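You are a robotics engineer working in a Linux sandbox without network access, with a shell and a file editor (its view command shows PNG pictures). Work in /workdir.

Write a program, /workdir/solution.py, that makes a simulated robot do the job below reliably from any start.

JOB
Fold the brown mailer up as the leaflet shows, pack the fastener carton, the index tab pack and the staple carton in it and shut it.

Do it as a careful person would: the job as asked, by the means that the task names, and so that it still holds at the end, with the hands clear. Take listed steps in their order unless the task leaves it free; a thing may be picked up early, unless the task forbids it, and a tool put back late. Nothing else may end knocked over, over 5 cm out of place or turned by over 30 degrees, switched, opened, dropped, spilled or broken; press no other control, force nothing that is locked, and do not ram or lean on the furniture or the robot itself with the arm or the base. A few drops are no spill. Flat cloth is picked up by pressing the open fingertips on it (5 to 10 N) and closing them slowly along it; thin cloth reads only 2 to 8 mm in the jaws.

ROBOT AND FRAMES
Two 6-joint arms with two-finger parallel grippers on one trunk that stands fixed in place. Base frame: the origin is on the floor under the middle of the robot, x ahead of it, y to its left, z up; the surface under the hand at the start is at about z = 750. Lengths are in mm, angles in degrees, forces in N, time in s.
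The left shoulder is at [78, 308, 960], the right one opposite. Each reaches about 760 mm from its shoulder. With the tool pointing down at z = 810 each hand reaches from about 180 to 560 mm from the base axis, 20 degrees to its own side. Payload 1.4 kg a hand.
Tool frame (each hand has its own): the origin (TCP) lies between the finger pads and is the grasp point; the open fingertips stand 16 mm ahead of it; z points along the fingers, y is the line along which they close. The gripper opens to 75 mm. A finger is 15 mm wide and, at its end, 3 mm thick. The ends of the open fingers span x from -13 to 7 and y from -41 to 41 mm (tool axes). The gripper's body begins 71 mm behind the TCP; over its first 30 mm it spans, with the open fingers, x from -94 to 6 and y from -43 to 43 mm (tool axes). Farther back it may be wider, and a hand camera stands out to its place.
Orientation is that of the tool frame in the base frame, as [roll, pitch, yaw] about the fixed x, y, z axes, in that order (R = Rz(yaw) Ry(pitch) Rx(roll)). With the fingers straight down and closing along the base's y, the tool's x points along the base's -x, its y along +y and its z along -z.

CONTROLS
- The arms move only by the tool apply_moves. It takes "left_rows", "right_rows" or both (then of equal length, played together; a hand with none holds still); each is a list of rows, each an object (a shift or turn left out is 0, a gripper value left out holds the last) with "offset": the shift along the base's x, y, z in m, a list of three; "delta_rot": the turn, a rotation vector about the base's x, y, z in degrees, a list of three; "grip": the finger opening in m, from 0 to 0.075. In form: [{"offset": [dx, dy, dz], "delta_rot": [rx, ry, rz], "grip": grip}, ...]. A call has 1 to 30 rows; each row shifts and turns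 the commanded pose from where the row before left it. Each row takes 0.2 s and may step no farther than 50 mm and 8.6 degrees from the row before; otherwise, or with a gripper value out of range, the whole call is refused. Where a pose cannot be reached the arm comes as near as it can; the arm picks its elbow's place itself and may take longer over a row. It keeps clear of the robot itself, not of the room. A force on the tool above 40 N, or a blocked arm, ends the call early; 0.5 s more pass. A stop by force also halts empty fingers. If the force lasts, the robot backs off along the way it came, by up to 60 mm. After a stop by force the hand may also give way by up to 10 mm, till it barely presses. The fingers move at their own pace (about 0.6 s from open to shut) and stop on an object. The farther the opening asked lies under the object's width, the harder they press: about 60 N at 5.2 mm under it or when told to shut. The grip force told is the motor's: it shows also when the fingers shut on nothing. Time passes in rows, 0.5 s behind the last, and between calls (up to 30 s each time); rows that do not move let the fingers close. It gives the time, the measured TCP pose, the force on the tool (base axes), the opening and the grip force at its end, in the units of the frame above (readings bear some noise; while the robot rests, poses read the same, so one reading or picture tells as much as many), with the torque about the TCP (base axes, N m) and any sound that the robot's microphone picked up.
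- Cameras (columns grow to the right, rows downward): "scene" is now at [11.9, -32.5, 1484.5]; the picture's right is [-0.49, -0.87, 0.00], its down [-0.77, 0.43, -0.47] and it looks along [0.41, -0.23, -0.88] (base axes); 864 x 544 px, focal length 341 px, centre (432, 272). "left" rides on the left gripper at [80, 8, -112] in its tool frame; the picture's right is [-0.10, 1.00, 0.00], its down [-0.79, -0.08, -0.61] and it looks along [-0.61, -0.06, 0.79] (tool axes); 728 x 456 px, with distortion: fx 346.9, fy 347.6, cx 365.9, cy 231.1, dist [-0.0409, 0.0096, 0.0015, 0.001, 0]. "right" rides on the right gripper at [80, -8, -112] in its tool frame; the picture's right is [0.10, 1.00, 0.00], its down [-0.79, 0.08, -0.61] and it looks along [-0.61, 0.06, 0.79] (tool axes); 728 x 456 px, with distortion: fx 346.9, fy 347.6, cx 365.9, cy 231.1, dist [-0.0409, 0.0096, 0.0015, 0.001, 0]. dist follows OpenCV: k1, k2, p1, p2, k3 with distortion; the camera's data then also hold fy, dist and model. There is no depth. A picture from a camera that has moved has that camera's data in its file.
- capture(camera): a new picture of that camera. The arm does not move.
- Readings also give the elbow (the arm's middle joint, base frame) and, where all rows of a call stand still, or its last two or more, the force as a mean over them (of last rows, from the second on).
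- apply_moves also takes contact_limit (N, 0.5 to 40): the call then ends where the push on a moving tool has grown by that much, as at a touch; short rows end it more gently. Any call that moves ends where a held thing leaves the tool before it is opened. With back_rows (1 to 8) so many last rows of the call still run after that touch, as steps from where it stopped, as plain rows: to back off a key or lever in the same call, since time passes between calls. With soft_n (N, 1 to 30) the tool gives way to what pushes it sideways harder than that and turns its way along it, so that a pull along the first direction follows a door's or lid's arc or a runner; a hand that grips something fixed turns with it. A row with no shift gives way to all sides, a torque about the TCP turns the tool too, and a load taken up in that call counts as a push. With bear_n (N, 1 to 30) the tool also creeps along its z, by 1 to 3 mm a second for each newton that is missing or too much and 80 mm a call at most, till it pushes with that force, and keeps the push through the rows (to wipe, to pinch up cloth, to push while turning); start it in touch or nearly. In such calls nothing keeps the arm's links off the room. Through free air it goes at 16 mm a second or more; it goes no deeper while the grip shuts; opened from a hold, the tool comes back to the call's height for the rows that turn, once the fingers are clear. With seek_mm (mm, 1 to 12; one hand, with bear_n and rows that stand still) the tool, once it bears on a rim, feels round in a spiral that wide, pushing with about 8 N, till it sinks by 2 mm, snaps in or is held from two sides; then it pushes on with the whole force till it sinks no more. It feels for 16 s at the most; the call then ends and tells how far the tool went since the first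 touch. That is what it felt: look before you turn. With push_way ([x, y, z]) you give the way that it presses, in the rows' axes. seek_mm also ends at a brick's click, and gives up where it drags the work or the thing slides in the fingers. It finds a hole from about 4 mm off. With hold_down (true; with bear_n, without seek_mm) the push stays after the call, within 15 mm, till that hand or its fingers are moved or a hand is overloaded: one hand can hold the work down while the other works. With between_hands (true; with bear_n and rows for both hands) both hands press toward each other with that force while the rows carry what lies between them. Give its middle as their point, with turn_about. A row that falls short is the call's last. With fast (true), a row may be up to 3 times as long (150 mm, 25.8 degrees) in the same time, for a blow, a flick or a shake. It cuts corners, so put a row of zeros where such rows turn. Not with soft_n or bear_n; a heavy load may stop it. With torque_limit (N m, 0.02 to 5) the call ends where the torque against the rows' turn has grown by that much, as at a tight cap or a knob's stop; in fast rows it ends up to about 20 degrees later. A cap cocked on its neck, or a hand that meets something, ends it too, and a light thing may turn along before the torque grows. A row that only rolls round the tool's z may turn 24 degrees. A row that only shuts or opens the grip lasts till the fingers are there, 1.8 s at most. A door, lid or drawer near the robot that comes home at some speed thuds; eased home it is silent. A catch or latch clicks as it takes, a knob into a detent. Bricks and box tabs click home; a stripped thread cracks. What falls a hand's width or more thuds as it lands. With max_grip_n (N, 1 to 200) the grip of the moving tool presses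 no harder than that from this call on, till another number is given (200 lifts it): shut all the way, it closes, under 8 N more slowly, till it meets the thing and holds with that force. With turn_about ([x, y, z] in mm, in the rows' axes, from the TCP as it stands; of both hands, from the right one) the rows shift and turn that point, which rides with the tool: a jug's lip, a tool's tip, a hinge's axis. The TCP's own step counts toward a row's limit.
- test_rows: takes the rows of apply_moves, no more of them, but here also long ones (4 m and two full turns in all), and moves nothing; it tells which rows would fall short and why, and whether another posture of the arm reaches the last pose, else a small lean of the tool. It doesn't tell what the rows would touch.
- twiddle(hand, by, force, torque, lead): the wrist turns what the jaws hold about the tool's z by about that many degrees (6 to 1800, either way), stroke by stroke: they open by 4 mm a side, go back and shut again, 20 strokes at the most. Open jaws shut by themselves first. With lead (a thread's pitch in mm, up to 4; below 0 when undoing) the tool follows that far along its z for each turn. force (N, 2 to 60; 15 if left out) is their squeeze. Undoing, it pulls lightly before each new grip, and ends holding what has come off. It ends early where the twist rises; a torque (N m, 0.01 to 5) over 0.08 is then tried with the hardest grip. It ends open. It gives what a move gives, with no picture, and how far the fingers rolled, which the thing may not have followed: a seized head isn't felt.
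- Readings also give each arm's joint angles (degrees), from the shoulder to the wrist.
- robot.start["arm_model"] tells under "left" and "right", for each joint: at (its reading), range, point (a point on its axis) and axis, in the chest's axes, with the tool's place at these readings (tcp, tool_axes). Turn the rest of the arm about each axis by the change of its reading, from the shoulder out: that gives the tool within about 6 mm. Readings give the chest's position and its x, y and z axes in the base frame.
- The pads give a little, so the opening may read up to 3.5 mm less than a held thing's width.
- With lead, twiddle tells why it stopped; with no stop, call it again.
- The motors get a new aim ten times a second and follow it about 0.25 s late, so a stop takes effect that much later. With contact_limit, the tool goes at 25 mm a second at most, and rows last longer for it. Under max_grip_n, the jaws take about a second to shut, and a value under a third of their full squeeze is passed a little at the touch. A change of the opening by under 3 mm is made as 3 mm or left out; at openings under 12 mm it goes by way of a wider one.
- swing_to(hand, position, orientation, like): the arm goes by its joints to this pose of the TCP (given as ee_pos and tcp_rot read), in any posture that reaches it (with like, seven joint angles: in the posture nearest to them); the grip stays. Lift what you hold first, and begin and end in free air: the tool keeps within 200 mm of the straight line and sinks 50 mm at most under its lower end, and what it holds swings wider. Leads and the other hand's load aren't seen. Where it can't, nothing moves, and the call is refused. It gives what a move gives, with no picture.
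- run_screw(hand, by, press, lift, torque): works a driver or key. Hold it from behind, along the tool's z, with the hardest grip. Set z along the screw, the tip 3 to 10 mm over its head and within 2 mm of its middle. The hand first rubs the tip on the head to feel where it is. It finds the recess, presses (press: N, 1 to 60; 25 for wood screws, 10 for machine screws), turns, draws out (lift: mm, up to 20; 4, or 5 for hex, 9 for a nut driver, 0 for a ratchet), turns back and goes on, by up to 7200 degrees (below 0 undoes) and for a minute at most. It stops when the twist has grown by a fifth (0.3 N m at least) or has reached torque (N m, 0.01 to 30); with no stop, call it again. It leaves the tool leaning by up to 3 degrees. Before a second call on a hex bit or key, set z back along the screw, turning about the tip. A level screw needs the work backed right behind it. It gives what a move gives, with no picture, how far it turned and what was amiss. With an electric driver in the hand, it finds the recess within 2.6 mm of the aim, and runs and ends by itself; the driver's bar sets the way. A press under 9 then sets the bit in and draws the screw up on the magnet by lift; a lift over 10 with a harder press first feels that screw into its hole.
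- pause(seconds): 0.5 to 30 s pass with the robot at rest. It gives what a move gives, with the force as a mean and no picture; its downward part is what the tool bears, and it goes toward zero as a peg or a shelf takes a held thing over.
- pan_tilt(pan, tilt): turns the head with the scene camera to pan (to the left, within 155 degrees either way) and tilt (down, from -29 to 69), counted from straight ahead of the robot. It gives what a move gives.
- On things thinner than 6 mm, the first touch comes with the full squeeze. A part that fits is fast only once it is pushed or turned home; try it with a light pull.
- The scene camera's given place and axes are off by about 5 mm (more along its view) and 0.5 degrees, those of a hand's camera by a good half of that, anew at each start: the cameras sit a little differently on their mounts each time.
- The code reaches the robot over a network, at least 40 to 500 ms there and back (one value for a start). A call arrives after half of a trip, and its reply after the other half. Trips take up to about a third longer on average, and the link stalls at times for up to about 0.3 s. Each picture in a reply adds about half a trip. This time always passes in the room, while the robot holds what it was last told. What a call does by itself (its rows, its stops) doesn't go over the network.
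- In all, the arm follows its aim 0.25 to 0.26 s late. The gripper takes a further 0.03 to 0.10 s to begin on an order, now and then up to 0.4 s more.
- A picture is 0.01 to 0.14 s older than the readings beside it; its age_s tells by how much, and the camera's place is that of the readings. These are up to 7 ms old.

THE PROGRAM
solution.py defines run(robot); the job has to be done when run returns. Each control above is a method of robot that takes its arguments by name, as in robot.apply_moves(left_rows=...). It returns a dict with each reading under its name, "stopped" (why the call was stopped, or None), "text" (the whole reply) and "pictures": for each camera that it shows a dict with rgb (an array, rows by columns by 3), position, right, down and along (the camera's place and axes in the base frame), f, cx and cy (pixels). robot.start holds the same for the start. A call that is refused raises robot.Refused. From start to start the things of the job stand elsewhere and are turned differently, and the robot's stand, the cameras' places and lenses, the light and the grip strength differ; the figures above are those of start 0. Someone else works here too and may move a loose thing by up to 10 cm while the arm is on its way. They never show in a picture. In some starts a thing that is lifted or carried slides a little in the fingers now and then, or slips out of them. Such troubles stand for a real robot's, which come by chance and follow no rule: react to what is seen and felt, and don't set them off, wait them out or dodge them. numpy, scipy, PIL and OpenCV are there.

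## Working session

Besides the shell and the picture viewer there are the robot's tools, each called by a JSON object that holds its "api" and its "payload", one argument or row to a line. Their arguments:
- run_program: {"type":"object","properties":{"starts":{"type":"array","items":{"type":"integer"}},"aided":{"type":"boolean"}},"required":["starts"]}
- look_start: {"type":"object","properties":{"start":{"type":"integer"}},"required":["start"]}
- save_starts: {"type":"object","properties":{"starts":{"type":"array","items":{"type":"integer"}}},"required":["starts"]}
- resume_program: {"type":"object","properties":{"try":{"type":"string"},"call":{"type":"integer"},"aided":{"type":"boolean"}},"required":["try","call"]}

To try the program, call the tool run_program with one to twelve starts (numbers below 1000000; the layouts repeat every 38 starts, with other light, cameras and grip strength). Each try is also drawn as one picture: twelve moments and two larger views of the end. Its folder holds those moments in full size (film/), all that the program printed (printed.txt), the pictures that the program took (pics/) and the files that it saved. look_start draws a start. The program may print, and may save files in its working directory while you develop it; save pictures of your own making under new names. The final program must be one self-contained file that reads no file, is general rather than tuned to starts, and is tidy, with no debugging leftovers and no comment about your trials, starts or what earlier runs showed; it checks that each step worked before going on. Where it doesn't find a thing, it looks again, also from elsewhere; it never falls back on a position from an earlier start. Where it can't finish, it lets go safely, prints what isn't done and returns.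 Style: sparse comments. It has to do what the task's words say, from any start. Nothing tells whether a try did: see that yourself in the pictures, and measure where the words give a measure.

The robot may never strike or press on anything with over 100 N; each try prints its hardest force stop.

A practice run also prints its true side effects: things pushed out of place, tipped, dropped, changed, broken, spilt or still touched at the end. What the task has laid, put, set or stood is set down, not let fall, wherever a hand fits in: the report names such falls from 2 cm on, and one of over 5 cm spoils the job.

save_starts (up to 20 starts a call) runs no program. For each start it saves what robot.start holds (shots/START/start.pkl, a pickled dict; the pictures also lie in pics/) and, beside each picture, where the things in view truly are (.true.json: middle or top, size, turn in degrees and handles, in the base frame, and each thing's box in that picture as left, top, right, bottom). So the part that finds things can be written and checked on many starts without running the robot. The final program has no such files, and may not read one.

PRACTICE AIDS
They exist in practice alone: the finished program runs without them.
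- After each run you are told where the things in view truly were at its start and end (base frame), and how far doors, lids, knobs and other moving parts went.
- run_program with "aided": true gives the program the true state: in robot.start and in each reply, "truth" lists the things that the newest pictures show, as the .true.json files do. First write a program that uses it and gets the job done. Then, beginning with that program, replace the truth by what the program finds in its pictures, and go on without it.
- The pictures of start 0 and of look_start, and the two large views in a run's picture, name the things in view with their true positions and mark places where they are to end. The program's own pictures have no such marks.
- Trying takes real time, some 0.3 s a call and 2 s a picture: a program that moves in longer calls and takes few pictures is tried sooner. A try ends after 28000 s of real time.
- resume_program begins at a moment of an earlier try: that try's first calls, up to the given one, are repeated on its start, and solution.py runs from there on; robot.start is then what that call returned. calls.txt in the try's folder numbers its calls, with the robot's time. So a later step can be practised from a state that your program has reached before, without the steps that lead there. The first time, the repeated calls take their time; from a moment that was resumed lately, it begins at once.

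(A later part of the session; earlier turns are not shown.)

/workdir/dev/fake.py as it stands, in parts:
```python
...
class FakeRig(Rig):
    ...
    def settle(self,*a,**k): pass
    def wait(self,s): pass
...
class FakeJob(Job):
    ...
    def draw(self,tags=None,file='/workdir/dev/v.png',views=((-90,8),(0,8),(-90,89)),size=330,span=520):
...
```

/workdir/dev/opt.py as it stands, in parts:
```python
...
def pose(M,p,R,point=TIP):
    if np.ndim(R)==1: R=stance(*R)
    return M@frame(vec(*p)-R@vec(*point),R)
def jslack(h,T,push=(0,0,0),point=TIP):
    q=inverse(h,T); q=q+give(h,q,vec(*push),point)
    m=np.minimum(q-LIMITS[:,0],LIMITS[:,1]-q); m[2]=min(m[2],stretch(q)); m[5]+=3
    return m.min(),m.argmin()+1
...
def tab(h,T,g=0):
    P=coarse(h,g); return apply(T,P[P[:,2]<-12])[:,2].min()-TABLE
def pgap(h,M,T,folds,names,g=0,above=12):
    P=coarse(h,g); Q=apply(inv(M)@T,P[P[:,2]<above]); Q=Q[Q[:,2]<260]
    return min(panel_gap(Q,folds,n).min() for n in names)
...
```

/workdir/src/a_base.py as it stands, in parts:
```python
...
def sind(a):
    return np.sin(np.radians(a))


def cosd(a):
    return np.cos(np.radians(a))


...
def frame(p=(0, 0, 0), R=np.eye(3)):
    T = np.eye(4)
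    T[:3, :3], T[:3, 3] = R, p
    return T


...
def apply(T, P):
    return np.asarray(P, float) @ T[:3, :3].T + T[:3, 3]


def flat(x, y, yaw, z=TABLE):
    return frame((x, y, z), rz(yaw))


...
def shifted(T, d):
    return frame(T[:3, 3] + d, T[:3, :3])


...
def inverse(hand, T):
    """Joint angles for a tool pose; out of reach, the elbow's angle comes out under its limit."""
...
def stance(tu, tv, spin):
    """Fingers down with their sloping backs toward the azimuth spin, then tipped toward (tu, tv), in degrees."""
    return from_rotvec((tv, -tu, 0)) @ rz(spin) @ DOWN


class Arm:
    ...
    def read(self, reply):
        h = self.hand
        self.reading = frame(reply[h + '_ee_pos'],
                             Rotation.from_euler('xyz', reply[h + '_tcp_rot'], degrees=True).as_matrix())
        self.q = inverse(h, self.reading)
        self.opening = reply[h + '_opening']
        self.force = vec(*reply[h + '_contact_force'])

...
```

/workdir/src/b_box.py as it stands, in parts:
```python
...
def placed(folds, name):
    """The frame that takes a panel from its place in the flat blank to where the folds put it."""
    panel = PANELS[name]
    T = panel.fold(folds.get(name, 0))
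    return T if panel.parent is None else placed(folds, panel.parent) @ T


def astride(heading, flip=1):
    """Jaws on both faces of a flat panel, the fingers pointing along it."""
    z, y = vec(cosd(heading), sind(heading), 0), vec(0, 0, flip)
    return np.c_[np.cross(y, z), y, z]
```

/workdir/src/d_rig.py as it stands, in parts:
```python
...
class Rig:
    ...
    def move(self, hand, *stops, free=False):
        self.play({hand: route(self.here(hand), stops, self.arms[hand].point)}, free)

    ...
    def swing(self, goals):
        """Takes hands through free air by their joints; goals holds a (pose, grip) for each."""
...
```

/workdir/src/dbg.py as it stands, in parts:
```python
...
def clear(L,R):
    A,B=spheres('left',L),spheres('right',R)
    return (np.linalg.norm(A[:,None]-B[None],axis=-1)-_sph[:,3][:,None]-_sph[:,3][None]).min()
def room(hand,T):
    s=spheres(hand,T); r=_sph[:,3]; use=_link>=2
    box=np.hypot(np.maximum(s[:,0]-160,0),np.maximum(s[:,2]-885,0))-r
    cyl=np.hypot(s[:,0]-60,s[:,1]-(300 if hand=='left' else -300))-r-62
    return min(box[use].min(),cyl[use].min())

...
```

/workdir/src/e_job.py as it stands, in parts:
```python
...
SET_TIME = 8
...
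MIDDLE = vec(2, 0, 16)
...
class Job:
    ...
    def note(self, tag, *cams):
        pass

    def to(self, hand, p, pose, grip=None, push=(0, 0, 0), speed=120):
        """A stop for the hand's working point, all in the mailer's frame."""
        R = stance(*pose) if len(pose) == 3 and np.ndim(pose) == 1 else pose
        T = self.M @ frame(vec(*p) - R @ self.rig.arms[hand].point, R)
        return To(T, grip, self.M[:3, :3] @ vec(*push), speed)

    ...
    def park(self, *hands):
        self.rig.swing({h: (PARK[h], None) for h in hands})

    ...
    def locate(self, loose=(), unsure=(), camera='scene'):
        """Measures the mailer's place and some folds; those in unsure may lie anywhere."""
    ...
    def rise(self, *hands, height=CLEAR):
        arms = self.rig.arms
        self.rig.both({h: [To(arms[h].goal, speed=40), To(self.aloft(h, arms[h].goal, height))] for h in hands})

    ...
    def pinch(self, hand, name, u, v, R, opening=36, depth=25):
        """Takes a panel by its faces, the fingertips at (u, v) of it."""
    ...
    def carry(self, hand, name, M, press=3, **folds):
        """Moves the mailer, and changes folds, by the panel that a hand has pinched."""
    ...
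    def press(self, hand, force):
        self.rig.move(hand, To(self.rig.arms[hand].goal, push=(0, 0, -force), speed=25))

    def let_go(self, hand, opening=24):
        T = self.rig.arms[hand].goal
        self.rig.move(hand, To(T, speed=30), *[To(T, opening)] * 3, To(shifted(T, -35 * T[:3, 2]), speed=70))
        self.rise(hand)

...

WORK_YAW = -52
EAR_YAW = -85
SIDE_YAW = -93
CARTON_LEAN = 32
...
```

View /workdir/runs/051_start38/film.png

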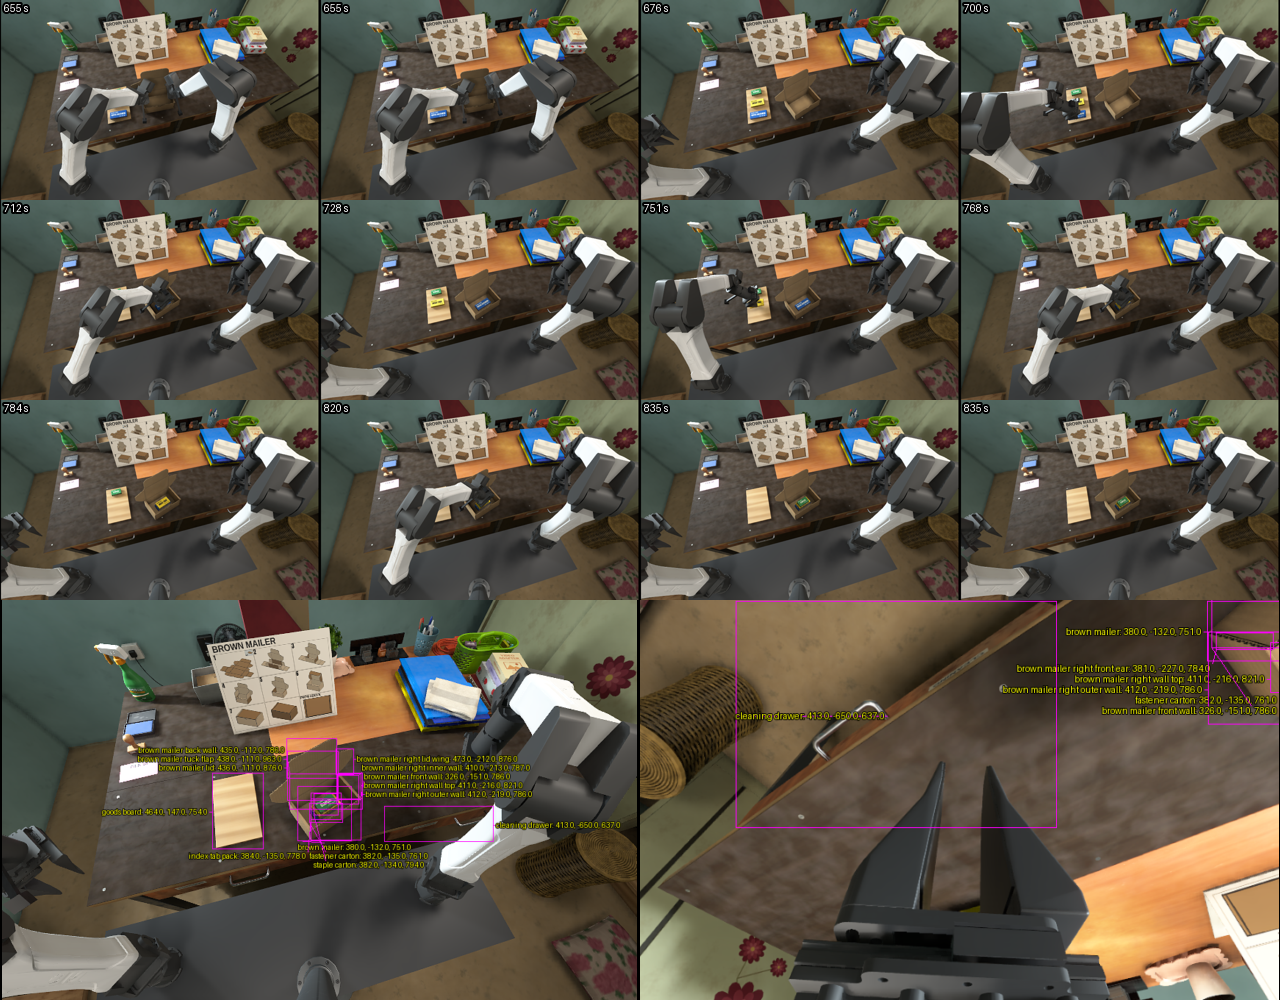

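```bash
cd /workdir/dev; cat > g1.py <<'E'
from opt import *
F={'front':90,'back':90,**{f'{a} {b}':90 for a in ('left','right') for b in ('front ear','back ear','outer','top','inner')}}
MID=vec(2,0,16)
def wing(M,s,lean,d=60):
    L=placed(F,'lid'); R=astride(-90-s*lean,1)
    if R[1,0]>0: R=astride(-90-s*lean,-1)
    out=[]
    for ph,rho,o in ((-20,48,50),(30,48,50),(90,44,52),(130,40,36),(163,38,13.5)):
        p=vec(s*(82+rho*cosd(ph)),126.6+d,1.35+rho*sind(ph)-o/2)
        out.append(M@L@frame(p-R@MID,R))
    return out
for h,s,g in (('left',-1,'right'),('right',1,'left')):
  for X,Y in ((380,-130),(410,-130),(380,-90),(410,-90)):
    for yaw in ((-60,-72,-84,-96) if s<0 else (-84,-96,-108,-120,-132)):
        M=flat(X,Y,yaw); Ts=wing(M,s,60); J=[jslack(h,T) for T in Ts]; k=int(np.argmin([j[0] for j in J]))
        o=f' J{J[k][0]:.0f}j{J[k][1]}@{k} r{min(room(h,T) for T in Ts):.0f} t{min(tab(h,T) for T in Ts):.0f}'
        for u,hd in ((-s*45,90-s*10),(-s*45,90-s*30)):
          for flip in (1,-1):
            R=astride(hd,flip); T=M@placed(F,'front')@frame(vec(u,-102,1.35)-R@MID,R)
            j=jslack(g,T,(0,0,-10))
            o+=f' | {hd} {flip}: J{j[0]:.0f}j{j[1]} r{room(g,T):.0f} hh{min(clear(*((A,T) if s<0 else (T,A))) for A in Ts):.0f}'
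        print(h[0],X,Y,yaw,o)
E
python g1.py
```

```text
l 380 -130 -60  J35j3@1 r120 t100 | 100 1: J48j4 r142 hh63 | 100 -1: J23j6 r95 hh8 | 120 1: J40j4 r143 hh102 | 120 -1: J9j6 r116 hh47
l 380 -130 -72  J46j3@1 r150 t100 | 100 1: J42j6 r125 hh63 | 100 -1: J37j6 r92 hh8 | 120 1: J50j4 r126 hh102 | 120 -1: J24j6 r106 hh47
l 380 -130 -84  J38j5@0 r179 t100 | 100 1: J28j6 r112 hh63 | 100 -1: J48j3 r94 hh8 | 120 1: J41j6 r112 hh102 | 120 -1: J40j6 r99 hh47
l 380 -130 -96  J32j5@0 r210 t100 | 100 1: J12j6 r84 hh63 | 100 -1: J47j3 r90 hh8 | 120 1: J24j6 r82 hh102 | 120 -1: J36j3 r87 hh47
l 410 -130 -60  J41j3@1 r150 t100 | 100 1: J44j4 r172 hh63 | 100 -1: J21j6 r125 hh8 | 120 1: J36j4 r173 hh102 | 120 -1: J8j6 r145 hh47
l 410 -130 -72  J47j5@0 r180 t100 | 100 1: J43j6 r155 hh63 | 100 -1: J35j6 r122 hh8 | 120 1: J46j4 r156 hh102 | 120 -1: J22j6 r135 hh47
l 410 -130 -84  J37j5@0 r209 t100 | 100 1: J29j6 r142 hh63 | 100 -1: J49j6 r124 hh8 | 120 1: J40j6 r142 hh102 | 120 -1: J39j6 r129 hh47
l 410 -130 -96  J19j3@0 r240 t100 | 100 1: J14j6 r114 hh63 | 100 -1: J54j4 r120 hh8 | 120 1: J24j6 r112 hh102 | 120 -1: J44j3 r117 hh47
l 380 -90 -60  J31j3@1 r120 t100 | 100 1: J48j4 r142 hh63 | 100 -1: J29j6 r95 hh8 | 120 1: J43j4 r143 hh102 | 120 -1: J16j6 r116 hh47
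l 380 -90 -72  J43j3@1 r150 t100 | 100 1: J35j6 r125 hh63 | 100 -1: J44j6 r92 hh8 | 120 1: J47j6 r126 hh102 | 120 -1: J32j6 r106 hh47
l 380 -90 -84  J35j5@0 r179 t100 | 100 1: J20j6 r112 hh63 | 100 -1: J53j3 r94 hh8 | 120 1: J31j6 r112 hh102 | 120 -1: J45j3 r99 hh47
l 380 -90 -96  J30j5@0 r210 t100 | 100 1: J4j6 r84 hh63 | 100 -1: J52j3 r90 hh8 | 120 1: J13j6 r82 hh102 | 120 -1: J39j3 r87 hh47
l 410 -90 -60  J37j3@1 r150 t100 | 100 1: J44j4 r172 hh63 | 100 -1: J27j6 r125 hh8 | 120 1: J38j4 r173 hh102 | 120 -1: J15j6 r145 hh47
l 410 -90 -72  J43j5@0 r180 t100 | 100 1: J36j6 r155 hh63 | 100 -1: J41j6 r122 hh8 | 120 1: J47j6 r156 hh102 | 120 -1: J30j6 r135 hh47
l 410 -90 -84  J34j5@0 r209 t100 | 100 1: J22j6 r142 hh63 | 100 -1: J51j4 r124 hh8 | 120 1: J32j6 r142 hh102 | 120 -1: J47j6 r129 hh47
l 410 -90 -96  J21j3@0 r240 t100 | 100 1: J6j6 r114 hh63 | 100 -1: J53j4 r120 hh8 | 120 1: J14j6 r112 hh102 | 120 -1: J46j3 r117 hh47
r 380 -130 -84  J-6j4@0 r210 t100 | 80 1: J28j3 r90 hh8 | 80 -1: J-27j6 r84 hh63 | 60 1: J65j4 r87 hh47 | 60 -1: J-26j6 r82 hh102
r 380 -130 -96  J14j6@1 r179 t100 | 80 1: J30j3 r94 hh6 | 80 -1: J-11j6 r112 hh63 | 60 1: J60j4 r99 hh47 | 60 -1: J-8j6 r112 hh102
r 380 -130 -108  J28j5@0 r150 t100 | 80 1: J31j3 r92 hh8 | 80 -1: J4j6 r125 hh63 | 60 1: J52j4 r106 hh47 | 60 -1: J9j6 r126 hh102
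r 380 -130 -120  J29j5@0 r120 t100 | 80 1: J30j3 r95 hh8 | 80 -1: J19j6 r142 hh63 | 60 1: J42j4 r116 hh47 | 60 -1: J25j6 r143 hh102
r 380 -130 -132  J19j3@2 r63 t100 | 80 1: J27j3 r103 hh8 | 80 -1: J30j3 r156 hh63 | 60 1: J29j4 r130 hh47 | 60 -1: J27j3 r164 hh102
r 410 -130 -84  J-16j4@0 r240 t100 | 80 1: J19j3 r120 hh8 | 80 -1: J-24j6 r114 hh63 | 60 1: J60j3 r117 hh47 | 60 -1: J-23j6 r112 hh102
r 410 -130 -96  J14j4@0 r209 t100 | 80 1: J21j3 r124 hh6 | 80 -1: J-8j6 r142 hh63 | 60 1: J54j3 r129 hh47 | 60 -1: J-6j6 r142 hh102
r 410 -130 -108  J28j5@0 r180 t100 | 80 1: J22j3 r122 hh8 | 80 -1: J7j6 r155 hh63 | 60 1: J45j3 r135 hh47 | 60 -1: J12j6 r156 hh102
r 410 -130 -120  J30j5@0 r150 t100 | 80 1: J20j3 r125 hh8 | 80 -1: J22j6 r172 hh63 | 60 1: J32j3 r145 hh47 | 60 -1: J28j6 r173 hh102
r 410 -130 -132  J25j3@2 r93 t100 | 80 1: J17j3 r133 hh8 | 80 -1: J18j3 r184 hh63 | 60 1: J18j3 r159 hh47 | 60 -1: J13j3 r194 hh102
r 380 -90 -84  J4j4@0 r210 t100 | 80 1: J43j4 r90 hh8 | 80 -1: J-23j6 r84 hh63 | 60 1: J65j3 r87 hh47 | 60 -1: J-21j6 r82 hh102
r 380 -90 -96  J25j6@0 r179 t100 | 80 1: J42j4 r94 hh6 | 80 -1: J-7j6 r112 hh63 | 60 1: J62j4 r99 hh47 | 60 -1: J-3j6 r112 hh102
r 380 -90 -108  J29j5@0 r150 t100 | 80 1: J40j4 r92 hh8 | 80 -1: J8j6 r125 hh63 | 60 1: J54j4 r106 hh47 | 60 -1: J14j6 r126 hh102
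r 380 -90 -120  J28j3@2 r120 t100 | 80 1: J37j4 r95 hh8 | 80 -1: J23j6 r142 hh63 | 60 1: J44j4 r116 hh47 | 60 -1: J31j6 r143 hh102
r 380 -90 -132  J17j3@1 r63 t100 | 80 1: J34j4 r103 hh8 | 80 -1: J34j4 r156 hh63 | 60 1: J28j6 r130 hh47 | 60 -1: J32j4 r164 hh102
r 410 -90 -84  J-4j4@0 r240 t100 | 80 1: J35j3 r120 hh8 | 80 -1: J-20j6 r114 hh63 | 60 1: J65j4 r117 hh47 | 60 -1: J-18j6 r112 hh102
r 410 -90 -96  J26j4@0 r209 t100 | 80 1: J37j3 r124 hh7 | 80 -1: J-4j6 r142 hh63 | 60 1: J58j4 r129 hh47 | 60 -1: J-0j6 r142 hh102
r 410 -90 -108  J29j5@0 r180 t100 | 80 1: J36j4 r122 hh8 | 80 -1: J11j6 r155 hh63 | 60 1: J49j4 r135 hh47 | 60 -1: J17j6 r156 hh102
r 410 -90 -120  J32j5@0 r150 t100 | 80 1: J33j4 r125 hh8 | 80 -1: J26j6 r172 hh63 | 60 1: J38j4 r145 hh47 | 60 -1: J33j6 r173 hh102
r 410 -90 -132  J22j3@1 r93 t100 | 80 1: J29j4 r133 hh8 | 80 -1: J29j3 r184 hh63 | 60 1: J25j6 r159 hh47 | 60 -1: J22j3 r194 hh102
```

```bash
cd /workdir/dev; cat > g2.py <<'E'
from opt import *
F={'front':90,'back':90,**{f'{a} {b}':90 for a in ('left','right') for b in ('front ear','back ear','outer','top','inner')},'left wing':98,'right wing':98}
MID=vec(2,0,16)
def flap(M,u,e,hd,flip,a,th):
    R=astride(hd,flip)
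    return M@placed({**F,'lid':a,'flap':th},'flap')@frame(vec(u,237.8+e,1.35)-R@MID,R)
for X,Y,yaw in ((390,-100,-98),(390,-100,-75),(390,-100,-120)):
  M=flat(X,Y,yaw)
  for h in HANDS:
    for flip in (1,-1):
      o=''
      for hd in (-160,-135,-110,-90,-70,-45,-20):
        u=-62*cosd(hd)/max(abs(cosd(hd)),.7); e=44
        Ts=[flap(M,u,e,hd,flip,a,th) for a,th in ((0,0),(0,40),(0,80),(0,114))]
        Ts.append(Ts[0]@frame((0,0,-35)))
        Ts.append(flap(M,u,e,hd,flip,0,66)@frame((0,0,-35)))
        J=[jslack(h,T) for T in Ts]; k=int(np.argmin([j[0] for j in J]))
        g=pgap(h,M,Ts[3],{**F,'flap':114},('left wing','right wing'),3,20)
        o+=f' |{hd}: J{J[k][0]:.0f}j{J[k][1]}@{k} r{min(room(h,T) for T in Ts):.0f} w{g:.0f}'
      print(h[0],yaw,flip,o)
print()
for X,Y,yaw in ((390,-100,-98),(390,-100,-75),(390,-100,-120)):
  M=flat(X,Y,yaw)
  for h in HANDS:
    for spin in (0,180):
      o=''
      for tu in (-30,-15,0,15,30):
        Ts=[]
        for a in (-8,0,20,40,66):
            L=placed({**F,'lid':a},'lid'); p=apply(L,(0,126.6+88,22))
            R=rx(a-15)@stance(tu,0,spin); Ts.append(pose(M,p,R,MID))
        Ts.append(Ts[0]@frame((0,0,-40)))
        J=[jslack(h,T) for T in Ts]; k=int(np.argmin([j[0] for j in J]))
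        o+=f' |{tu}: J{J[k][0]:.0f}j{J[k][1]}@{k} r{min(room(h,T) for T in Ts):.0f}'
      print(h[0],yaw,spin,o)
E
python g2.py
```

```text
l -98 1  |-160: J-301j3@4 r-89 w-0 |-135: J-247j3@4 r-52 w-1 |-110: J-152j3@4 r-87 w25 |-90: J-89j4@4 r28 w23 |-70: J-37j4@3 r65 w-0 |-45: J-29j4@3 r103 w-1 |-20: J-8j4@3 r137 w-1
l -98 -1  |-160: J-317j3@4 r-44 w-1 |-135: J-283j3@4 r-89 w-1 |-110: J-198j3@4 r-93 w-0 |-90: J-127j3@4 r-51 w23 |-70: J-63j3@4 r29 w25 |-45: J-35j4@3 r65 w-1 |-20: J-23j4@3 r122 w-0
r -98 1  |-160: J-59j4@3 r52 w-0 |-135: J-72j4@3 r10 w-1 |-110: J-64j4@3 r5 w25 |-90: J-60j4@3 r20 w23 |-70: J-86j4@4 r52 w-0 |-45: J-141j3@4 r-86 w-1 |-20: J-165j3@4 r-92 w-1
r -98 -1  |-160: J-39j4@3 r94 w-1 |-135: J-60j4@3 r57 w-1 |-110: J-71j4@3 r17 w-0 |-90: J-72j4@3 r2 w23 |-70: J-87j4@3 r10 w25 |-45: J-115j3@4 r-43 w-1 |-20: J-154j3@4 r-91 w-0
l -75 1  |-160: J-335j3@4 r-63 w-0 |-135: J-270j3@4 r-89 w-1 |-110: J-152j3@4 r-82 w25 |-90: J-68j4@4 r11 w23 |-70: J-45j4@3 r15 w-0 |-45: J-38j4@3 r49 w-1 |-20: J-36j6@0 r78 w-1
l -75 -1  |-160: J-357j3@4 r4 w-1 |-135: J-319j3@4 r-67 w-1 |-110: J-214j3@4 r-90 w-0 |-90: J-121j3@4 r-37 w23 |-70: J-34j3@4 r13 w25 |-45: J-35j4@3 r13 w-1 |-20: J-29j4@3 r49 w-0
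r -75 1  |-160: J-77j4@3 r112 w-0 |-135: J-67j4@3 r64 w-1 |-110: J-66j4@3 r25 w25 |-90: J-59j4@3 r9 w23 |-70: J-67j4@4 r10 w-0 |-45: J-90j3@4 r39 w-1 |-20: J-107j3@4 r51 w-1
r -75 -1  |-160: J-87j4@3 r158 w-1 |-135: J-53j4@3 r117 w-1 |-110: J-61j4@3 r70 w-0 |-90: J-67j4@3 r26 w23 |-70: J-68j4@3 r-1 w25 |-45: J-87j4@0 r-2 w-1 |-20: J-104j3@4 r23 w-0
l -120 1  |-160: J-241j3@4 r-85 w-0 |-135: J-201j3@4 r-84 w-1 |-110: J-140j3@4 r-88 w25 |-90: J-100j3@4 r28 w23 |-70: J-78j4@4 r103 w-0 |-45: J-66j4@4 r153 w-1 |-20: J-76j4@4 r208 w-1
l -120 -1  |-160: J-247j3@4 r-90 w-1 |-135: J-220j3@4 r-94 w-1 |-110: J-165j3@4 r-92 w-0 |-90: J-124j3@4 r-45 w23 |-70: J-93j3@4 r55 w25 |-45: J-79j4@4 r128 w-1 |-20: J-87j4@4 r179 w-0
r -120 1  |-160: J-72j4@3 r3 w-0 |-135: J-73j4@3 r-22 w-1 |-110: J-66j4@3 r4 w25 |-90: J-73j4@3 r48 w23 |-70: J-91j3@4 r58 w-0 |-45: J-170j3@4 r-84 w-1 |-20: J-198j3@4 r-91 w-1
r -120 -1  |-160: J-48j4@3 r50 w-1 |-135: J-79j4@3 r0 w-1 |-110: J-79j4@3 r-11 w-0 |-90: J-91j4@3 r1 w23 |-70: J-79j4@3 r52 w25 |-45: J-134j3@4 r-94 w-1 |-20: J-183j3@4 r-91 w-0

l -98 0  |-30: J-232j3@5 r-92 |-15: J-205j3@5 r-87 |0: J-172j3@5 r-90 |15: J-134j3@5 r-51 |30: J-93j3@5 r60
l -98 180  |-30: J-200j3@5 r-93 |-15: J-164j3@5 r-82 |0: J-124j3@5 r-34 |15: J-88j4@5 r60 |30: J-50j4@5 r63
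r -98 0  |-30: J1j4@5 r52 |-15: J-15j4@5 r48 |0: J-48j4@5 r49 |15: J-80j4@5 r53 |30: J-81j4@0 r58
r -98 180  |-30: J-13j4@5 r50 |-15: J-48j4@5 r54 |0: J-78j4@5 r58 |15: J-80j3@5 r67 |30: J-98j3@5 r71
l -75 0  |-30: J-230j3@5 r-90 |-15: J-189j3@5 r-94 |0: J-140j3@5 r-67 |15: J-89j4@5 r56 |30: J-32j3@5 r48
l -75 180  |-30: J-180j3@5 r-91 |-15: J-130j3@5 r-57 |0: J-92j4@5 r48 |15: J-33j6@3 r42 |30: J-29j6@2 r42
r -75 0  |-30: J-43j4@5 r65 |-15: J-58j4@5 r58 |0: J-74j4@5 r55 |15: J-90j4@5 r56 |30: J-80j4@5 r47
r -75 180  |-30: J-64j4@5 r60 |-15: J-76j4@5 r58 |0: J-87j4@5 r49 |15: J-87j4@5 r42 |30: J-79j4@5 r41
l -120 0  |-30: J-208j3@5 r-82 |-15: J-199j3@5 r-88 |0: J-184j3@5 r-93 |15: J-166j3@5 r-90 |30: J-145j3@5 r-78
l -120 180  |-30: J-199j3@5 r-92 |-15: J-181j3@5 r-92 |0: J-160j3@5 r-90 |15: J-136j3@5 r-60 |30: J-112j3@5 r30
r -120 0  |-30: J-22j6@3 r26 |-15: J-33j6@4 r37 |0: J-55j6@4 r52 |15: J-58j4@5 r64 |30: J-83j4@5 r68
r -120 180  |-30: J17j4@5 r52 |-15: J-8j4@5 r63 |0: J-54j4@5 r68 |15: J-89j4@5 r80 |30: J-100j3@5 r62
```

```bash
cd /workdir/dev; cat > g3.py <<'E'
from opt import *
F={'front':90,'back':90,**{f'{a} {b}':90 for a in ('left','right') for b in ('front ear','back ear','outer','top','inner')},'left wing':98,'right wing':98}
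MID=vec(2,0,16)
def flap(M,u,e,hd,flip,a,th):
    R=astride(hd,flip)
    return M@placed({**F,'lid':a,'flap':th},'flap')@frame(vec(u,237.8+e,1.35)-R@MID,R)
def best(Ts,h):
    J=[jslack(h,T) for T in Ts]; k=int(np.argmin([j[0] for j in J])); return f'J{J[k][0]:.0f}j{J[k][1]}@{k} r{min(room(h,T) for T in Ts):.0f}'
print('side pinch')
for h,s in (('left',-1),('right',1)):
  for X,Y,yaw in ((390,-100,-98),(390,-100,-80),(390,-100,-65)) if s<0 else ((390,-100,-98),(390,-100,-115),(390,-100,-130)):
    M=flat(X,Y,yaw)
    for flip in (1,-1):
      o=''
      for dh in (-20,-10,0,10,20):
        hd=dh if s<0 else 180-dh
        Ts=[flap(M,s*60,36,hd,flip,a,th) for a,th in ((0,0),(0,40),(0,80),(0,110),(0,130))]
        Ts.append(Ts[0]@frame((0,0,-35)))
        o+=f' |{dh}: {best(Ts,h)}'
      print(h[0],yaw,'tip' if (inv(M)@Ts[0])[2,0]<0 else 'hinge',o)
print('corner')
for h,s in (('left',-1),('right',1)):
  for X,Y,yaw in ((390,-100,-98),(390,-100,-80),(390,-100,-65)) if s<0 else ((390,-100,-98),(390,-100,-115),(390,-100,-130)):
    M=flat(X,Y,yaw)
    for spin in (0,180):
      o=''
      for tu in (30,45,60,75):
        Ts=[]
        for a in (-4,20,40,66):
            L=placed({**F,'lid':a},'lid'); p=apply(L,(s*30,126.6+88,22))
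            R=rx(a-15)@stance(-s*tu,0,spin); Ts.append(pose(M,p,R,MID))
        Ts.append(shifted(Ts[0],(0,0,35)))
        o+=f' |{tu}: {best(Ts,h)}'
      print(h[0],yaw,'finsup' if (spin==0)==(s<0) else 'finsdown',o)
print('wing')
def wing(M,s,lean,up,d=55):
    L=placed(F,'lid'); R=astride(-90-s*lean,1)
    if R[1,0]*up>0: R=astride(-90-s*lean,-1)
    return [M@L@frame(vec(s*(82+rho*cosd(ph)),126.6+d,1.35+rho*sind(ph)-o/2)-R@MID,R) for ph,rho,o in ((-20,48,50),(30,48,50),(90,44,52),(130,40,36),(163,38,13.5))]
for h,s in (('left',-1),('right',1)):
  for X,Y,yaw in ((390,-100,-98),(390,-100,-80),(390,-100,-65)) if s<0 else ((390,-100,-98),(390,-100,-115),(390,-100,-130)):
    M=flat(X,Y,yaw)
    for up in (1,-1):
      print(h[0],yaw,up,*[f' |{lean}: {best(wing(M,s,lean,up),h)}' for lean in (45,60,70,80,90)])
E
python g3.py
```

```text
side pinch
l -98 hinge  |-20: J-17j4@4 r140 |-10: J-22j6@0 r161 |0: J-59j6@0 r184 |10: J-55j6@1 r210 |20: J-56j3@2 r225
l -98 tip  |-20: J-30j4@4 r129 |-10: J-19j4@4 r147 |0: J-9j6@4 r161 |10: J-52j6@4 r177 |20: J-80j4@2 r194
l -80 hinge  |-20: J-31j6@0 r92 |-10: J-44j6@0 r105 |0: J-59j6@0 r123 |10: J-45j6@0 r144 |20: J-53j6@1 r161
l -80 tip  |-20: J-34j4@4 r72 |-10: J-24j4@4 r97 |0: J-9j4@4 r119 |10: J-20j6@4 r130 |20: J-40j6@4 r143
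l -65 hinge  |-20: J-45j6@0 r61 |-10: J-52j6@0 r68 |0: J-59j6@0 r79 |10: J-52j6@0 r94 |20: J-46j6@0 r106
l -65 tip  |-20: J-36j4@4 r35 |-10: J-29j4@4 r54 |0: J-17j4@4 r78 |10: J-14j6@4 r98 |20: J-35j4@5 r107
r -98 tip  |-20: J-66j4@4 r62 |-10: J-60j4@4 r88 |0: J-59j6@5 r123 |10: J-86j4@5 r135 |20: J-91j4@5 r149
r -98 hinge  |-20: J-54j4@4 r97 |-10: J-46j4@4 r111 |0: J-59j6@0 r129 |10: J-85j4@5 r151 |20: J-89j4@5 r155
r -115 tip  |-20: J-70j4@4 r22 |-10: J-59j4@4 r40 |0: J-35j4@4 r72 |10: J-57j4@5 r98 |20: J-89j4@1 r78
r -115 hinge  |-20: J-52j4@4 r61 |-10: J-34j4@4 r68 |0: J-59j6@0 r79 |10: J-64j4@5 r86 |20: J-78j4@5 r79
r -130 tip  |-20: J-77j4@4 r-12 |-10: J-71j4@4 r0 |0: J-56j4@4 r27 |10: J-39j4@5 r51 |20: J-75j4@5 r49
r -130 hinge  |-20: J-65j4@4 r34 |-10: J-44j6@0 r41 |0: J-59j6@0 r45 |10: J-63j4@5 r39 |20: J-78j4@5 r30
corner
l -98 finsup  |30: J-66j4@4 r64 |45: J-30j3@4 r64 |60: J10j3@4 r69 |75: J11j4@3 r80
l -98 finsdown  |30: J-22j4@4 r66 |45: J2j6@1 r72 |60: J-5j6@0 r84 |75: J-30j6@0 r104
l -80 finsup  |30: J-22j3@4 r46 |45: J19j3@4 r43 |60: J21j4@3 r47 |75: J1j4@3 r56
l -80 finsdown  |30: J-20j6@1 r45 |45: J-24j6@0 r56 |60: J-37j6@0 r54 |75: J-58j6@0 r60
l -65 finsup  |30: J11j3@4 r41 |45: J44j3@4 r29 |60: J27j4@3 r20 |75: J3j4@3 r25
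l -65 finsdown  |30: J-39j6@1 r19 |45: J-45j6@0 r23 |60: J-56j6@0 r43 |75: J-50j6@0 r36
r -98 finsdown  |30: J4j3@3 r48 |45: J8j3@3 r57 |60: J10j4@3 r56 |75: J8j4@3 r64
r -98 finsup  |30: J1j4@4 r47 |45: J3j3@3 r45 |60: J3j3@3 r50 |75: J-6j4@3 r58
r -115 finsdown  |30: J-12j6@2 r20 |45: J-8j6@1 r22 |60: J-24j4@3 r43 |75: J-39j6@0 r36
r -115 finsup  |30: J19j4@4 r42 |45: J8j3@3 r29 |60: J-7j4@3 r20 |75: J-36j4@3 r24
r -130 finsdown  |30: J-33j6@2 r8 |45: J-29j6@1 r-4 |60: J-41j6@0 r8 |75: J-58j6@0 r15
r -130 finsup  |30: J32j4@4 r41 |45: J18j3@3 r26 |60: J4j4@3 r7 |75: J-36j4@3 r-3
wing
l -98 1  |45: J15j3@0 r225  |60: J25j3@0 r225  |70: J19j5@0 r224  |80: J10j5@0 r224  |90: J3j5@0 r224
l -98 -1  |45: J6j6@4 r226  |60: J1j6@4 r226  |70: J-7j6@4 r226  |80: J-26j6@4 r226  |90: J-59j6@0 r227
l -80 1  |45: J51j5@0 r183  |60: J38j5@0 r179  |70: J30j5@0 r177  |80: J23j5@0 r176  |90: J3j4@1 r176
l -80 -1  |45: J-17j6@4 r171  |60: J-25j6@4 r173  |70: J-33j6@4 r174  |80: J-45j6@4 r176  |90: J-59j6@0 r167
l -65 1  |45: J53j3@1 r151  |60: J38j3@1 r144  |70: J30j3@1 r141  |80: J19j4@1 r139  |90: J-11j4@1 r121
l -65 -1  |45: J-35j6@3 r122  |60: J-41j6@3 r125  |70: J-46j6@3 r120  |80: J-52j6@3 r109  |90: J-59j6@0 r97
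r -98 1  |45: J32j4@0 r187  |60: J26j6@0 r184  |70: J15j6@1 r182  |80: J-8j6@1 r181  |90: J-59j6@0 r181
r -98 -1  |45: J23j6@4 r178  |60: J25j6@4 r179  |70: J18j5@3 r181  |80: J6j4@0 r182  |90: J-59j6@4 r182
r -115 1  |45: J46j5@0 r151  |60: J30j5@0 r144  |70: J19j5@0 r141  |80: J9j5@0 r134  |90: J-13j4@2 r120
r -115 -1  |45: J0j6@4 r122  |60: J-4j6@4 r121  |70: J-13j6@4 r113  |80: J-31j6@4 r113  |90: J-59j6@3 r96
r -130 1  |45: J32j3@1 r85  |60: J20j3@2 r82  |70: J12j3@2 r86  |80: J5j3@2 r72  |90: J-32j4@1 r50
r -130 -1  |45: J-21j6@4 r68  |60: J-26j6@4 r51  |70: J-34j6@4 r38  |80: J-46j6@4 r38  |90: J-59j6@1 r21
```

```bash
cd /workdir; python - <<'E'
s=open('src/e_job.py').read()
new='''
    def hold_box(self, s, place):
        """Takes the box by its front wall and sets it at a place."""
        hand = SIDE[s]
        self.pinch(hand, 'front', s * 45, -102, astride(90 + s * 30, -s), opening=30)
        self.carry(hand, 'front', place, press=2)
        self.press(hand, 10)
        self.locate(('lid',))

    def crease_wing(self, s, lean, d, depth):
        """Takes one finger round the wing's hinge and squeezes the wing against the lid."""
        rig, hand = self.rig, SIDE[s]
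        rig.arms[hand].point = MIDDLE
        L = placed(self.folds, 'lid')
        R = L[:3, :3] @ astride(-90 - s * lean, -s)

        def at(a, radius, opening, speed=45):
            p = vec(s * (82 + radius * cosd(a)), 126.6 + d, CARD / 2 + radius * sind(a) - opening / 2)
            return self.to(hand, apply(L, p), R, opening, speed=speed)

        def squeezing(a):
            radius = np.interp(a, (60, 110, 163), (46, 41, depth / cosd(17)))
            return at(a, radius, radius * sind(a) + np.interp(a, (100, 163), (7, 2.7)) if a > 90 else 50)

        away = shifted(at(-22, 46, 50).T, self.M[:3, :3] @ vec(s * 45, 0, 15))
        rig.swing({hand: (away, 50)})
        rig.move(hand, at(-22, 46, 50, 70))
        rig.settle(hand)
        self.note('behind', 'scene')
        rig.move(hand, *[squeezing(a) for a in np.linspace(-10, 90, 8)])
        self.note('half', 'scene')
        rig.move(hand, *[squeezing(a) for a in np.linspace(100, 163, 7)])
        rig.wait(SET_TIME)
        self.note('squeezed', 'scene')
        rig.move(hand, *[squeezing(a) for a in np.linspace(155, 75, 7)], at(40, 100, 50, 90))
        self.folds[hand + ' wing'] = 97
        self.park(hand)
        self.note('wing', 'scene')

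    def crease_flap(self):
        rig = self.rig
        rig.arms['left'].point = MIDDLE

        def at(a, u, opening, speed=50):
            T = placed({**self.folds, 'flap': a}, 'flap')
            return self.to('left', apply(T, (u, 268, CARD / 2)), T[:3, :3] @ astride(0, -1), opening, speed=speed)

        rig.swing({'left': (at(0, -135, 44).T, 44)})
        rig.move('left', at(0, -56, 44, 70))
        rig.settle('left')
        rig.move('left', *[at(0, -56, g) for g in (20, 10, 0, 0, 0, 0)])
        self.note('pinched', 'scene')
        rig.move('left', *[at(a, -56, 0, 40) for a in np.linspace(0, 116, 13)[1:]])
        rig.wait(SET_TIME)
        self.note('bent', 'scene')
        rig.move('left', *[at(a, -56, 0, 40) for a in np.linspace(116, 68, 6)[1:]], *[at(68, -56, 24)] * 3, at(68, -150, 24, 80))
        self.folds['flap'] = 68
        self.note('flap', 'scene')

    def shut_lid(self):
        """Squeezes the corner of lid and tuck flap, brings the flap in behind the front wall and presses the lid down."""
        rig = self.rig
        rig.arms['left'].point = MIDDLE

        def on(name, lid, flap, along):
            return apply(placed({**self.folds, 'lid': lid, 'flap': flap}, name), (-15, 237.8 + along, 0))

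        def between(rear, front, speed=35):
            span = rear - front
            R = rx(np.degrees(np.arctan2(span[2], span[1]))) @ stance(48, 0, 0)
            return self.to('left', (rear + front) / 2, R, np.linalg.norm(span), speed=speed)

        def corner(lid):
            return between(on('lid', lid, 112, -30), on('flap', lid, 112, 45))

        def pushing(flap, along):
            front = on('flap', 0, flap, along)
            return between(front + 70 * vec(0, cosd(15), -sind(15)), front)

        rig.swing({'left': (shifted(pushing(45, 52).T, self.M[:3, :3] @ vec(-90, 0, 10)), 70)})
        rig.move('left', pushing(45, 52))
        rig.settle('left')
        self.note('above', 'scene')
        rig.move('left', *[pushing(a, np.interp(a, (60, 100), (52, 46))) for a in range(55, 106, 10)])
        self.note('pushed', 'scene')
        rig.move('left', corner(0))
        self.note('corner', 'scene')
        self.let_go('right')
        self.park('right')
        for lids in ((8, 16, 24), (32, 40, 48), (54,), (59, 64)):
            rig.move('left', *[corner(a) for a in lids])
            self.note('lid', 'scene')
        rig.move('left', between(on('lid', 66, 0, -24), vec(-15, -62, 80)), between(on('lid', 68, 0, -20), vec(-15, -78, 78)))
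        self.note('tucked', 'scene')
        for lid in (76, 84, 90):
            rear = on('lid', lid, 0, -18)
            rig.move('left', between(rear, rear - 60 * vec(0, cosd(20), sind(20))))
            self.note('down', 'scene')
        self.press('left', 5)
        self.note('pressed', 'scene')
        self.press('left', 0)
        self.rise('left', height=130)
        self.park('left')
        self.note('shut', 'scene')

'''
s=s.replace("\n\nWORK_YAW = -52", new+"\nWORK_YAW = -52")
open('src/e_job.py','w').write(s)
E
cd dev; cat > g4.py <<'E'
from fake import *
F={'front':90,'back':90,**{f'{a} {b}':90 for a in ('left','right') for b in ('front ear','back ear','outer','top','inner')}}
j=FakeJob(374,-70,-130); j.folds=dict(F)
j.hold_box(-1,flat(395,-105,-108)); j.note('held')
j.crease_wing(1,60,60,36)
j.let_go('left'); j.park('left'); j.note('x')
j.hold_box(1,flat(400,-105,-78)); j.note('held')
j.crease_flap()
j.crease_wing(-1,76,47,33)
j.shut_lid()
print(j.worst)
j.draw(('squeezed','bent','corner','tucked'),size=280,span=560)
E
python g4.py
```

```text
  pinched front: llid=-1
  held:  [l:front -1 z4]
  behind: rlid=11 [l:front -1 z4]
  half: rlid=-1 [l:front -1 z4]
  squeezed: rJ=6j6 rlid=-0 [l:front -1 z4] [r:right wing -1 z-71]
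  wing: rJ=7j6 rlid=-1 [l:front -1 z4]
  pinched front: rlid=8
  held: rlid=12
  pinched: llid=-1
  bent: lJ=-5j4 llid=-1 [l:left wing 3 z-71]
  flap: lJ=-4j4 llid=-1
  behind: lJ=-33j6 llid=11
  half: lJ=-43j6 llid=-1
  squeezed: lJ=-44j6 llid=-1 [l:left wing -1 z-71]
  wing: lJ=-44j6 llid=-1
  pushed: hh=23@11/12 llid=-1 [l:flap -1 z-32]
  corner: hh=23@1/3 llid=-1 [l:flap -1 z-13]
  lid: hh=21@7/40 rlid=10 rlink=0 llid=-1 [l:flap -1 z-49]
  lid: llid=-1
  lid:  [l:front 5 z4]
  shut: llid=-1
{'hh': (21, 'lid', '@7/40'), 'lJ': (-44, 'wing', 'j6'), 'lroom': (61, 'pinched front', ''), 'llid': (-1, 'shut', ''), 'llink': (19, 'x', ''), 'ltab': (26, 'behind', ''), 'rJ': (6, 'squeezed', 'j6'), 'rroom': (74, 'lid', ''), 'rlid': (-1, 'wing', ''), 'rlink': (0, 'lid', ''), 'rtab': (69, 'lid', '')}
```

View /workdir/dev/v.png

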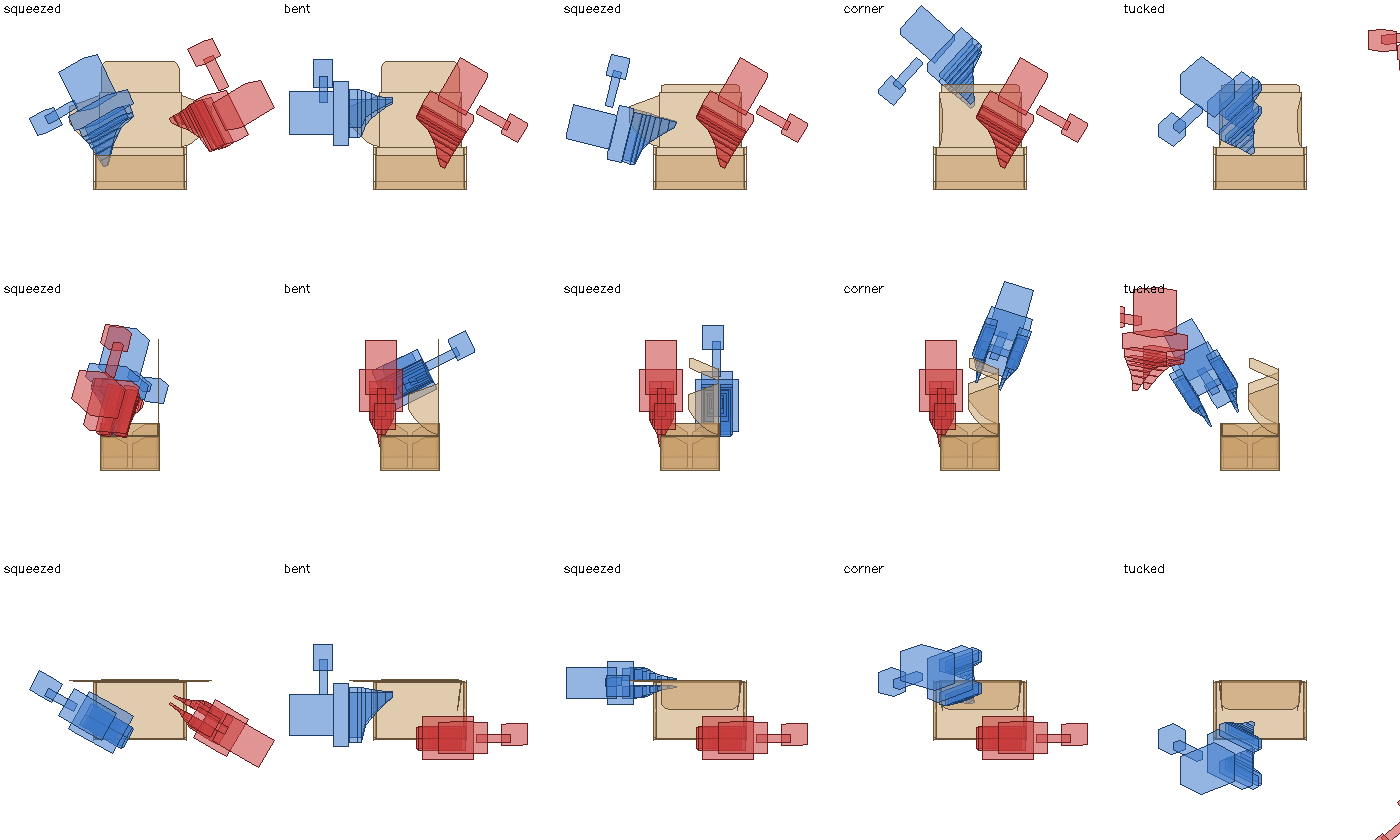

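```bash
cd /workdir/dev; cat > g5.py <<'E'
from opt import *
F={'front':90,'back':90}
MID=vec(2,0,16)
def flap(M,hd,a,th):
    R=astride(hd,-1)
    return M@placed({**F,'lid':a,'flap':th},'flap')@frame(vec(-56,268,1.35)-R@MID,R)
def best(Ts,h='left'):
    J=[jslack(h,T) for T in Ts]; k=int(np.argmin([j[0] for j in J])); return f'J{J[k][0]:.0f}j{J[k][1]}@{k}'
for X,Y in ((400,-105),(430,-105),(400,-140),(430,-140)):
  for yaw in (-75,-82,-89):
    M=flat(X,Y,yaw); o=''
    for dh in (-4,0,4,8):
        Ts=[flap(M,dh,a,th) for a,th in ((0,0),(0,40),(0,80),(-2,100),(-6,116))]
        Ts+=[Ts[0]@frame((0,0,-70)),flap(M,dh,0,68)@frame((0,0,-60))]
        o+=f' |{dh}: {best(Ts)}'
    for tu in (48,56):
        Ts=[]
        for a in (-4,20,40,66):
            L=placed({**F,'lid':a},'lid'); p=apply(L,(-15,126.6+88,22))
            Ts.append(pose(M,p,rx(a-15)@stance(tu,0,0),MID))
        Ts.append(shifted(Ts[0],(0,0,35)))
        o+=f' |c{tu}: {best(Ts)} r{min(room("left",T) for T in Ts):.0f}'
    print(X,Y,yaw,o)
E
python g5.py
```

```text
400 -105 -75  |-4: J-8j4@4 |0: J-4j4@4 |4: J-2j4@6 |8: J-8j4@5 |c48: J25j3@4 r47 |c56: J32j4@3 r47
400 -105 -82  |-4: J-5j4@4 |0: J0j4@4 |4: J1j4@6 |8: J-9j4@5 |c48: J13j3@4 r56 |c56: J29j4@3 r59
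400 -105 -89  |-4: J-1j4@4 |0: J4j4@4 |4: J3j4@6 |8: J-13j4@5 |c48: J0j3@4 r67 |c56: J16j3@4 r69
430 -105 -75  |-4: J-3j4@4 |0: J1j4@4 |4: J2j4@6 |8: J-5j4@5 |c48: J13j3@4 r72 |c56: J30j3@4 r75
430 -105 -82  |-4: J0j4@4 |0: J5j4@4 |4: J5j4@6 |8: J-6j4@5 |c48: J0j3@4 r82 |c56: J17j3@4 r87
430 -105 -89  |-4: J4j4@4 |0: J9j4@4 |4: J7j4@6 |8: J-10j4@5 |c48: J-27j3@4 r94 |c56: J3j3@4 r99
400 -140 -75  |-4: J-4j4@4 |0: J-0j4@4 |4: J0j4@6 |8: J-4j4@5 |c48: J17j3@4 r47 |c56: J35j3@4 r47
400 -140 -82  |-4: J-1j4@4 |0: J3j4@4 |4: J4j4@6 |8: J-3j4@5 |c48: J6j3@4 r56 |c56: J23j3@4 r59
400 -140 -89  |-4: J3j4@4 |0: J7j4@4 |4: J7j4@6 |8: J-5j4@5 |c48: J-18j3@4 r67 |c56: J9j3@4 r69
430 -140 -75  |-4: J1j4@4 |0: J4j4@4 |4: J4j4@6 |8: J-1j4@5 |c48: J5j3@4 r72 |c56: J23j3@4 r75
430 -140 -82  |-4: J4j4@4 |0: J8j4@4 |4: J8j4@6 |8: J-0j4@5 |c48: J-18j3@4 r82 |c56: J10j3@4 r87
430 -140 -89  |-4: J7j4@4 |0: J11j6@4 |4: J8j6@4 |8: J-2j4@5 |c48: J-38j3@4 r94 |c56: J-13j3@4 r99
```

```bash
cd /workdir/dev; cat > g6.py <<'E'
from opt import *
F={'front':90,'back':90}
MID=vec(2,0,16)
def flap(M,hd,a,th):
    R=astride(hd,-1)
    return M@placed({**F,'lid':a,'flap':th},'flap')@frame(vec(-56,268,1.35)-R@MID,R)
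for X,Y,yaw in ((415,-125,-85),):
  M=flat(X,Y,yaw)
  for dh in (0,-15,15):
    for a,th in ((0,0),(0,30),(0,60),(0,80),(0,100),(0,116),(-12,116),(-25,116),(-40,116),(-40,130)):
        print(dh,a,th,inverse('left',flap(M,dh,a,th)).round())
E
python g6.py
```

```text
0 0 0 [ 25.  35. 111. -56.  30.   0.]
0 0 30 [ 28.  31. 121. -62.  33. -30.]
0 0 60 [ 30.  33. 127. -71.  35. -60.]
0 0 80 [ 31.  37. 129. -77.  36. -80.]
0 0 100 [  31.   43.  129.  -82.   36. -100.]
0 0 116 [  30.   48.  126.  -84.   35. -116.]
0 -12 116 [  29.   47.  123.  -80.   34. -104.]
0 -25 116 [ 27.  47. 118. -75.  32. -91.]
0 -40 116 [ 25.  48. 112. -71.  30. -76.]
0 -40 130 [ 25.  52. 112. -74.  30. -90.]
-15 0 0 [ 27.  29. 100. -12.  35. -22.]
-15 0 30 [ 32.  21. 118. -31.  46. -44.]
-15 0 60 [ 36.  24. 132. -56.  54. -66.]
-15 0 80 [ 38.  32. 135. -75.  57. -82.]
-15 0 100 [ 38.  44. 134. -91.  57. -98.]
-15 0 116 [  37.   54.  129. -101.   55. -111.]
-15 -12 116 [  35.   48.  129.  -91.   55. -101.]
-15 -25 116 [ 33.  44. 126. -80.  53. -91.]
-15 -40 116 [ 31.  42. 120. -68.  50. -79.]
-15 -40 130 [ 31.  49. 120. -79.  51. -90.]
15 0 0 [ 24.  50. 110. -98.  33.  25.]
15 0 30 [  25.   49.  112. -103.   26.   -3.]
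15 0 60 [ 26.  48. 116. -97.  19. -39.]
15 0 80 [ 26.  46. 119. -83.  17. -72.]
15 0 100 [  26.   43.  119.  -63.   17. -108.]
15 0 116 [  26.   42.  117.  -49.   19. -135.]
15 -12 116 [  25.   45.  113.  -55.   15. -117.]
15 -25 116 [ 23.  51. 107. -67.  13. -92.]
15 -40 116 [ 22.  60.  98. -84.  13. -60.]
15 -40 130 [ 22.  57. 100. -66.  12. -90.]
```

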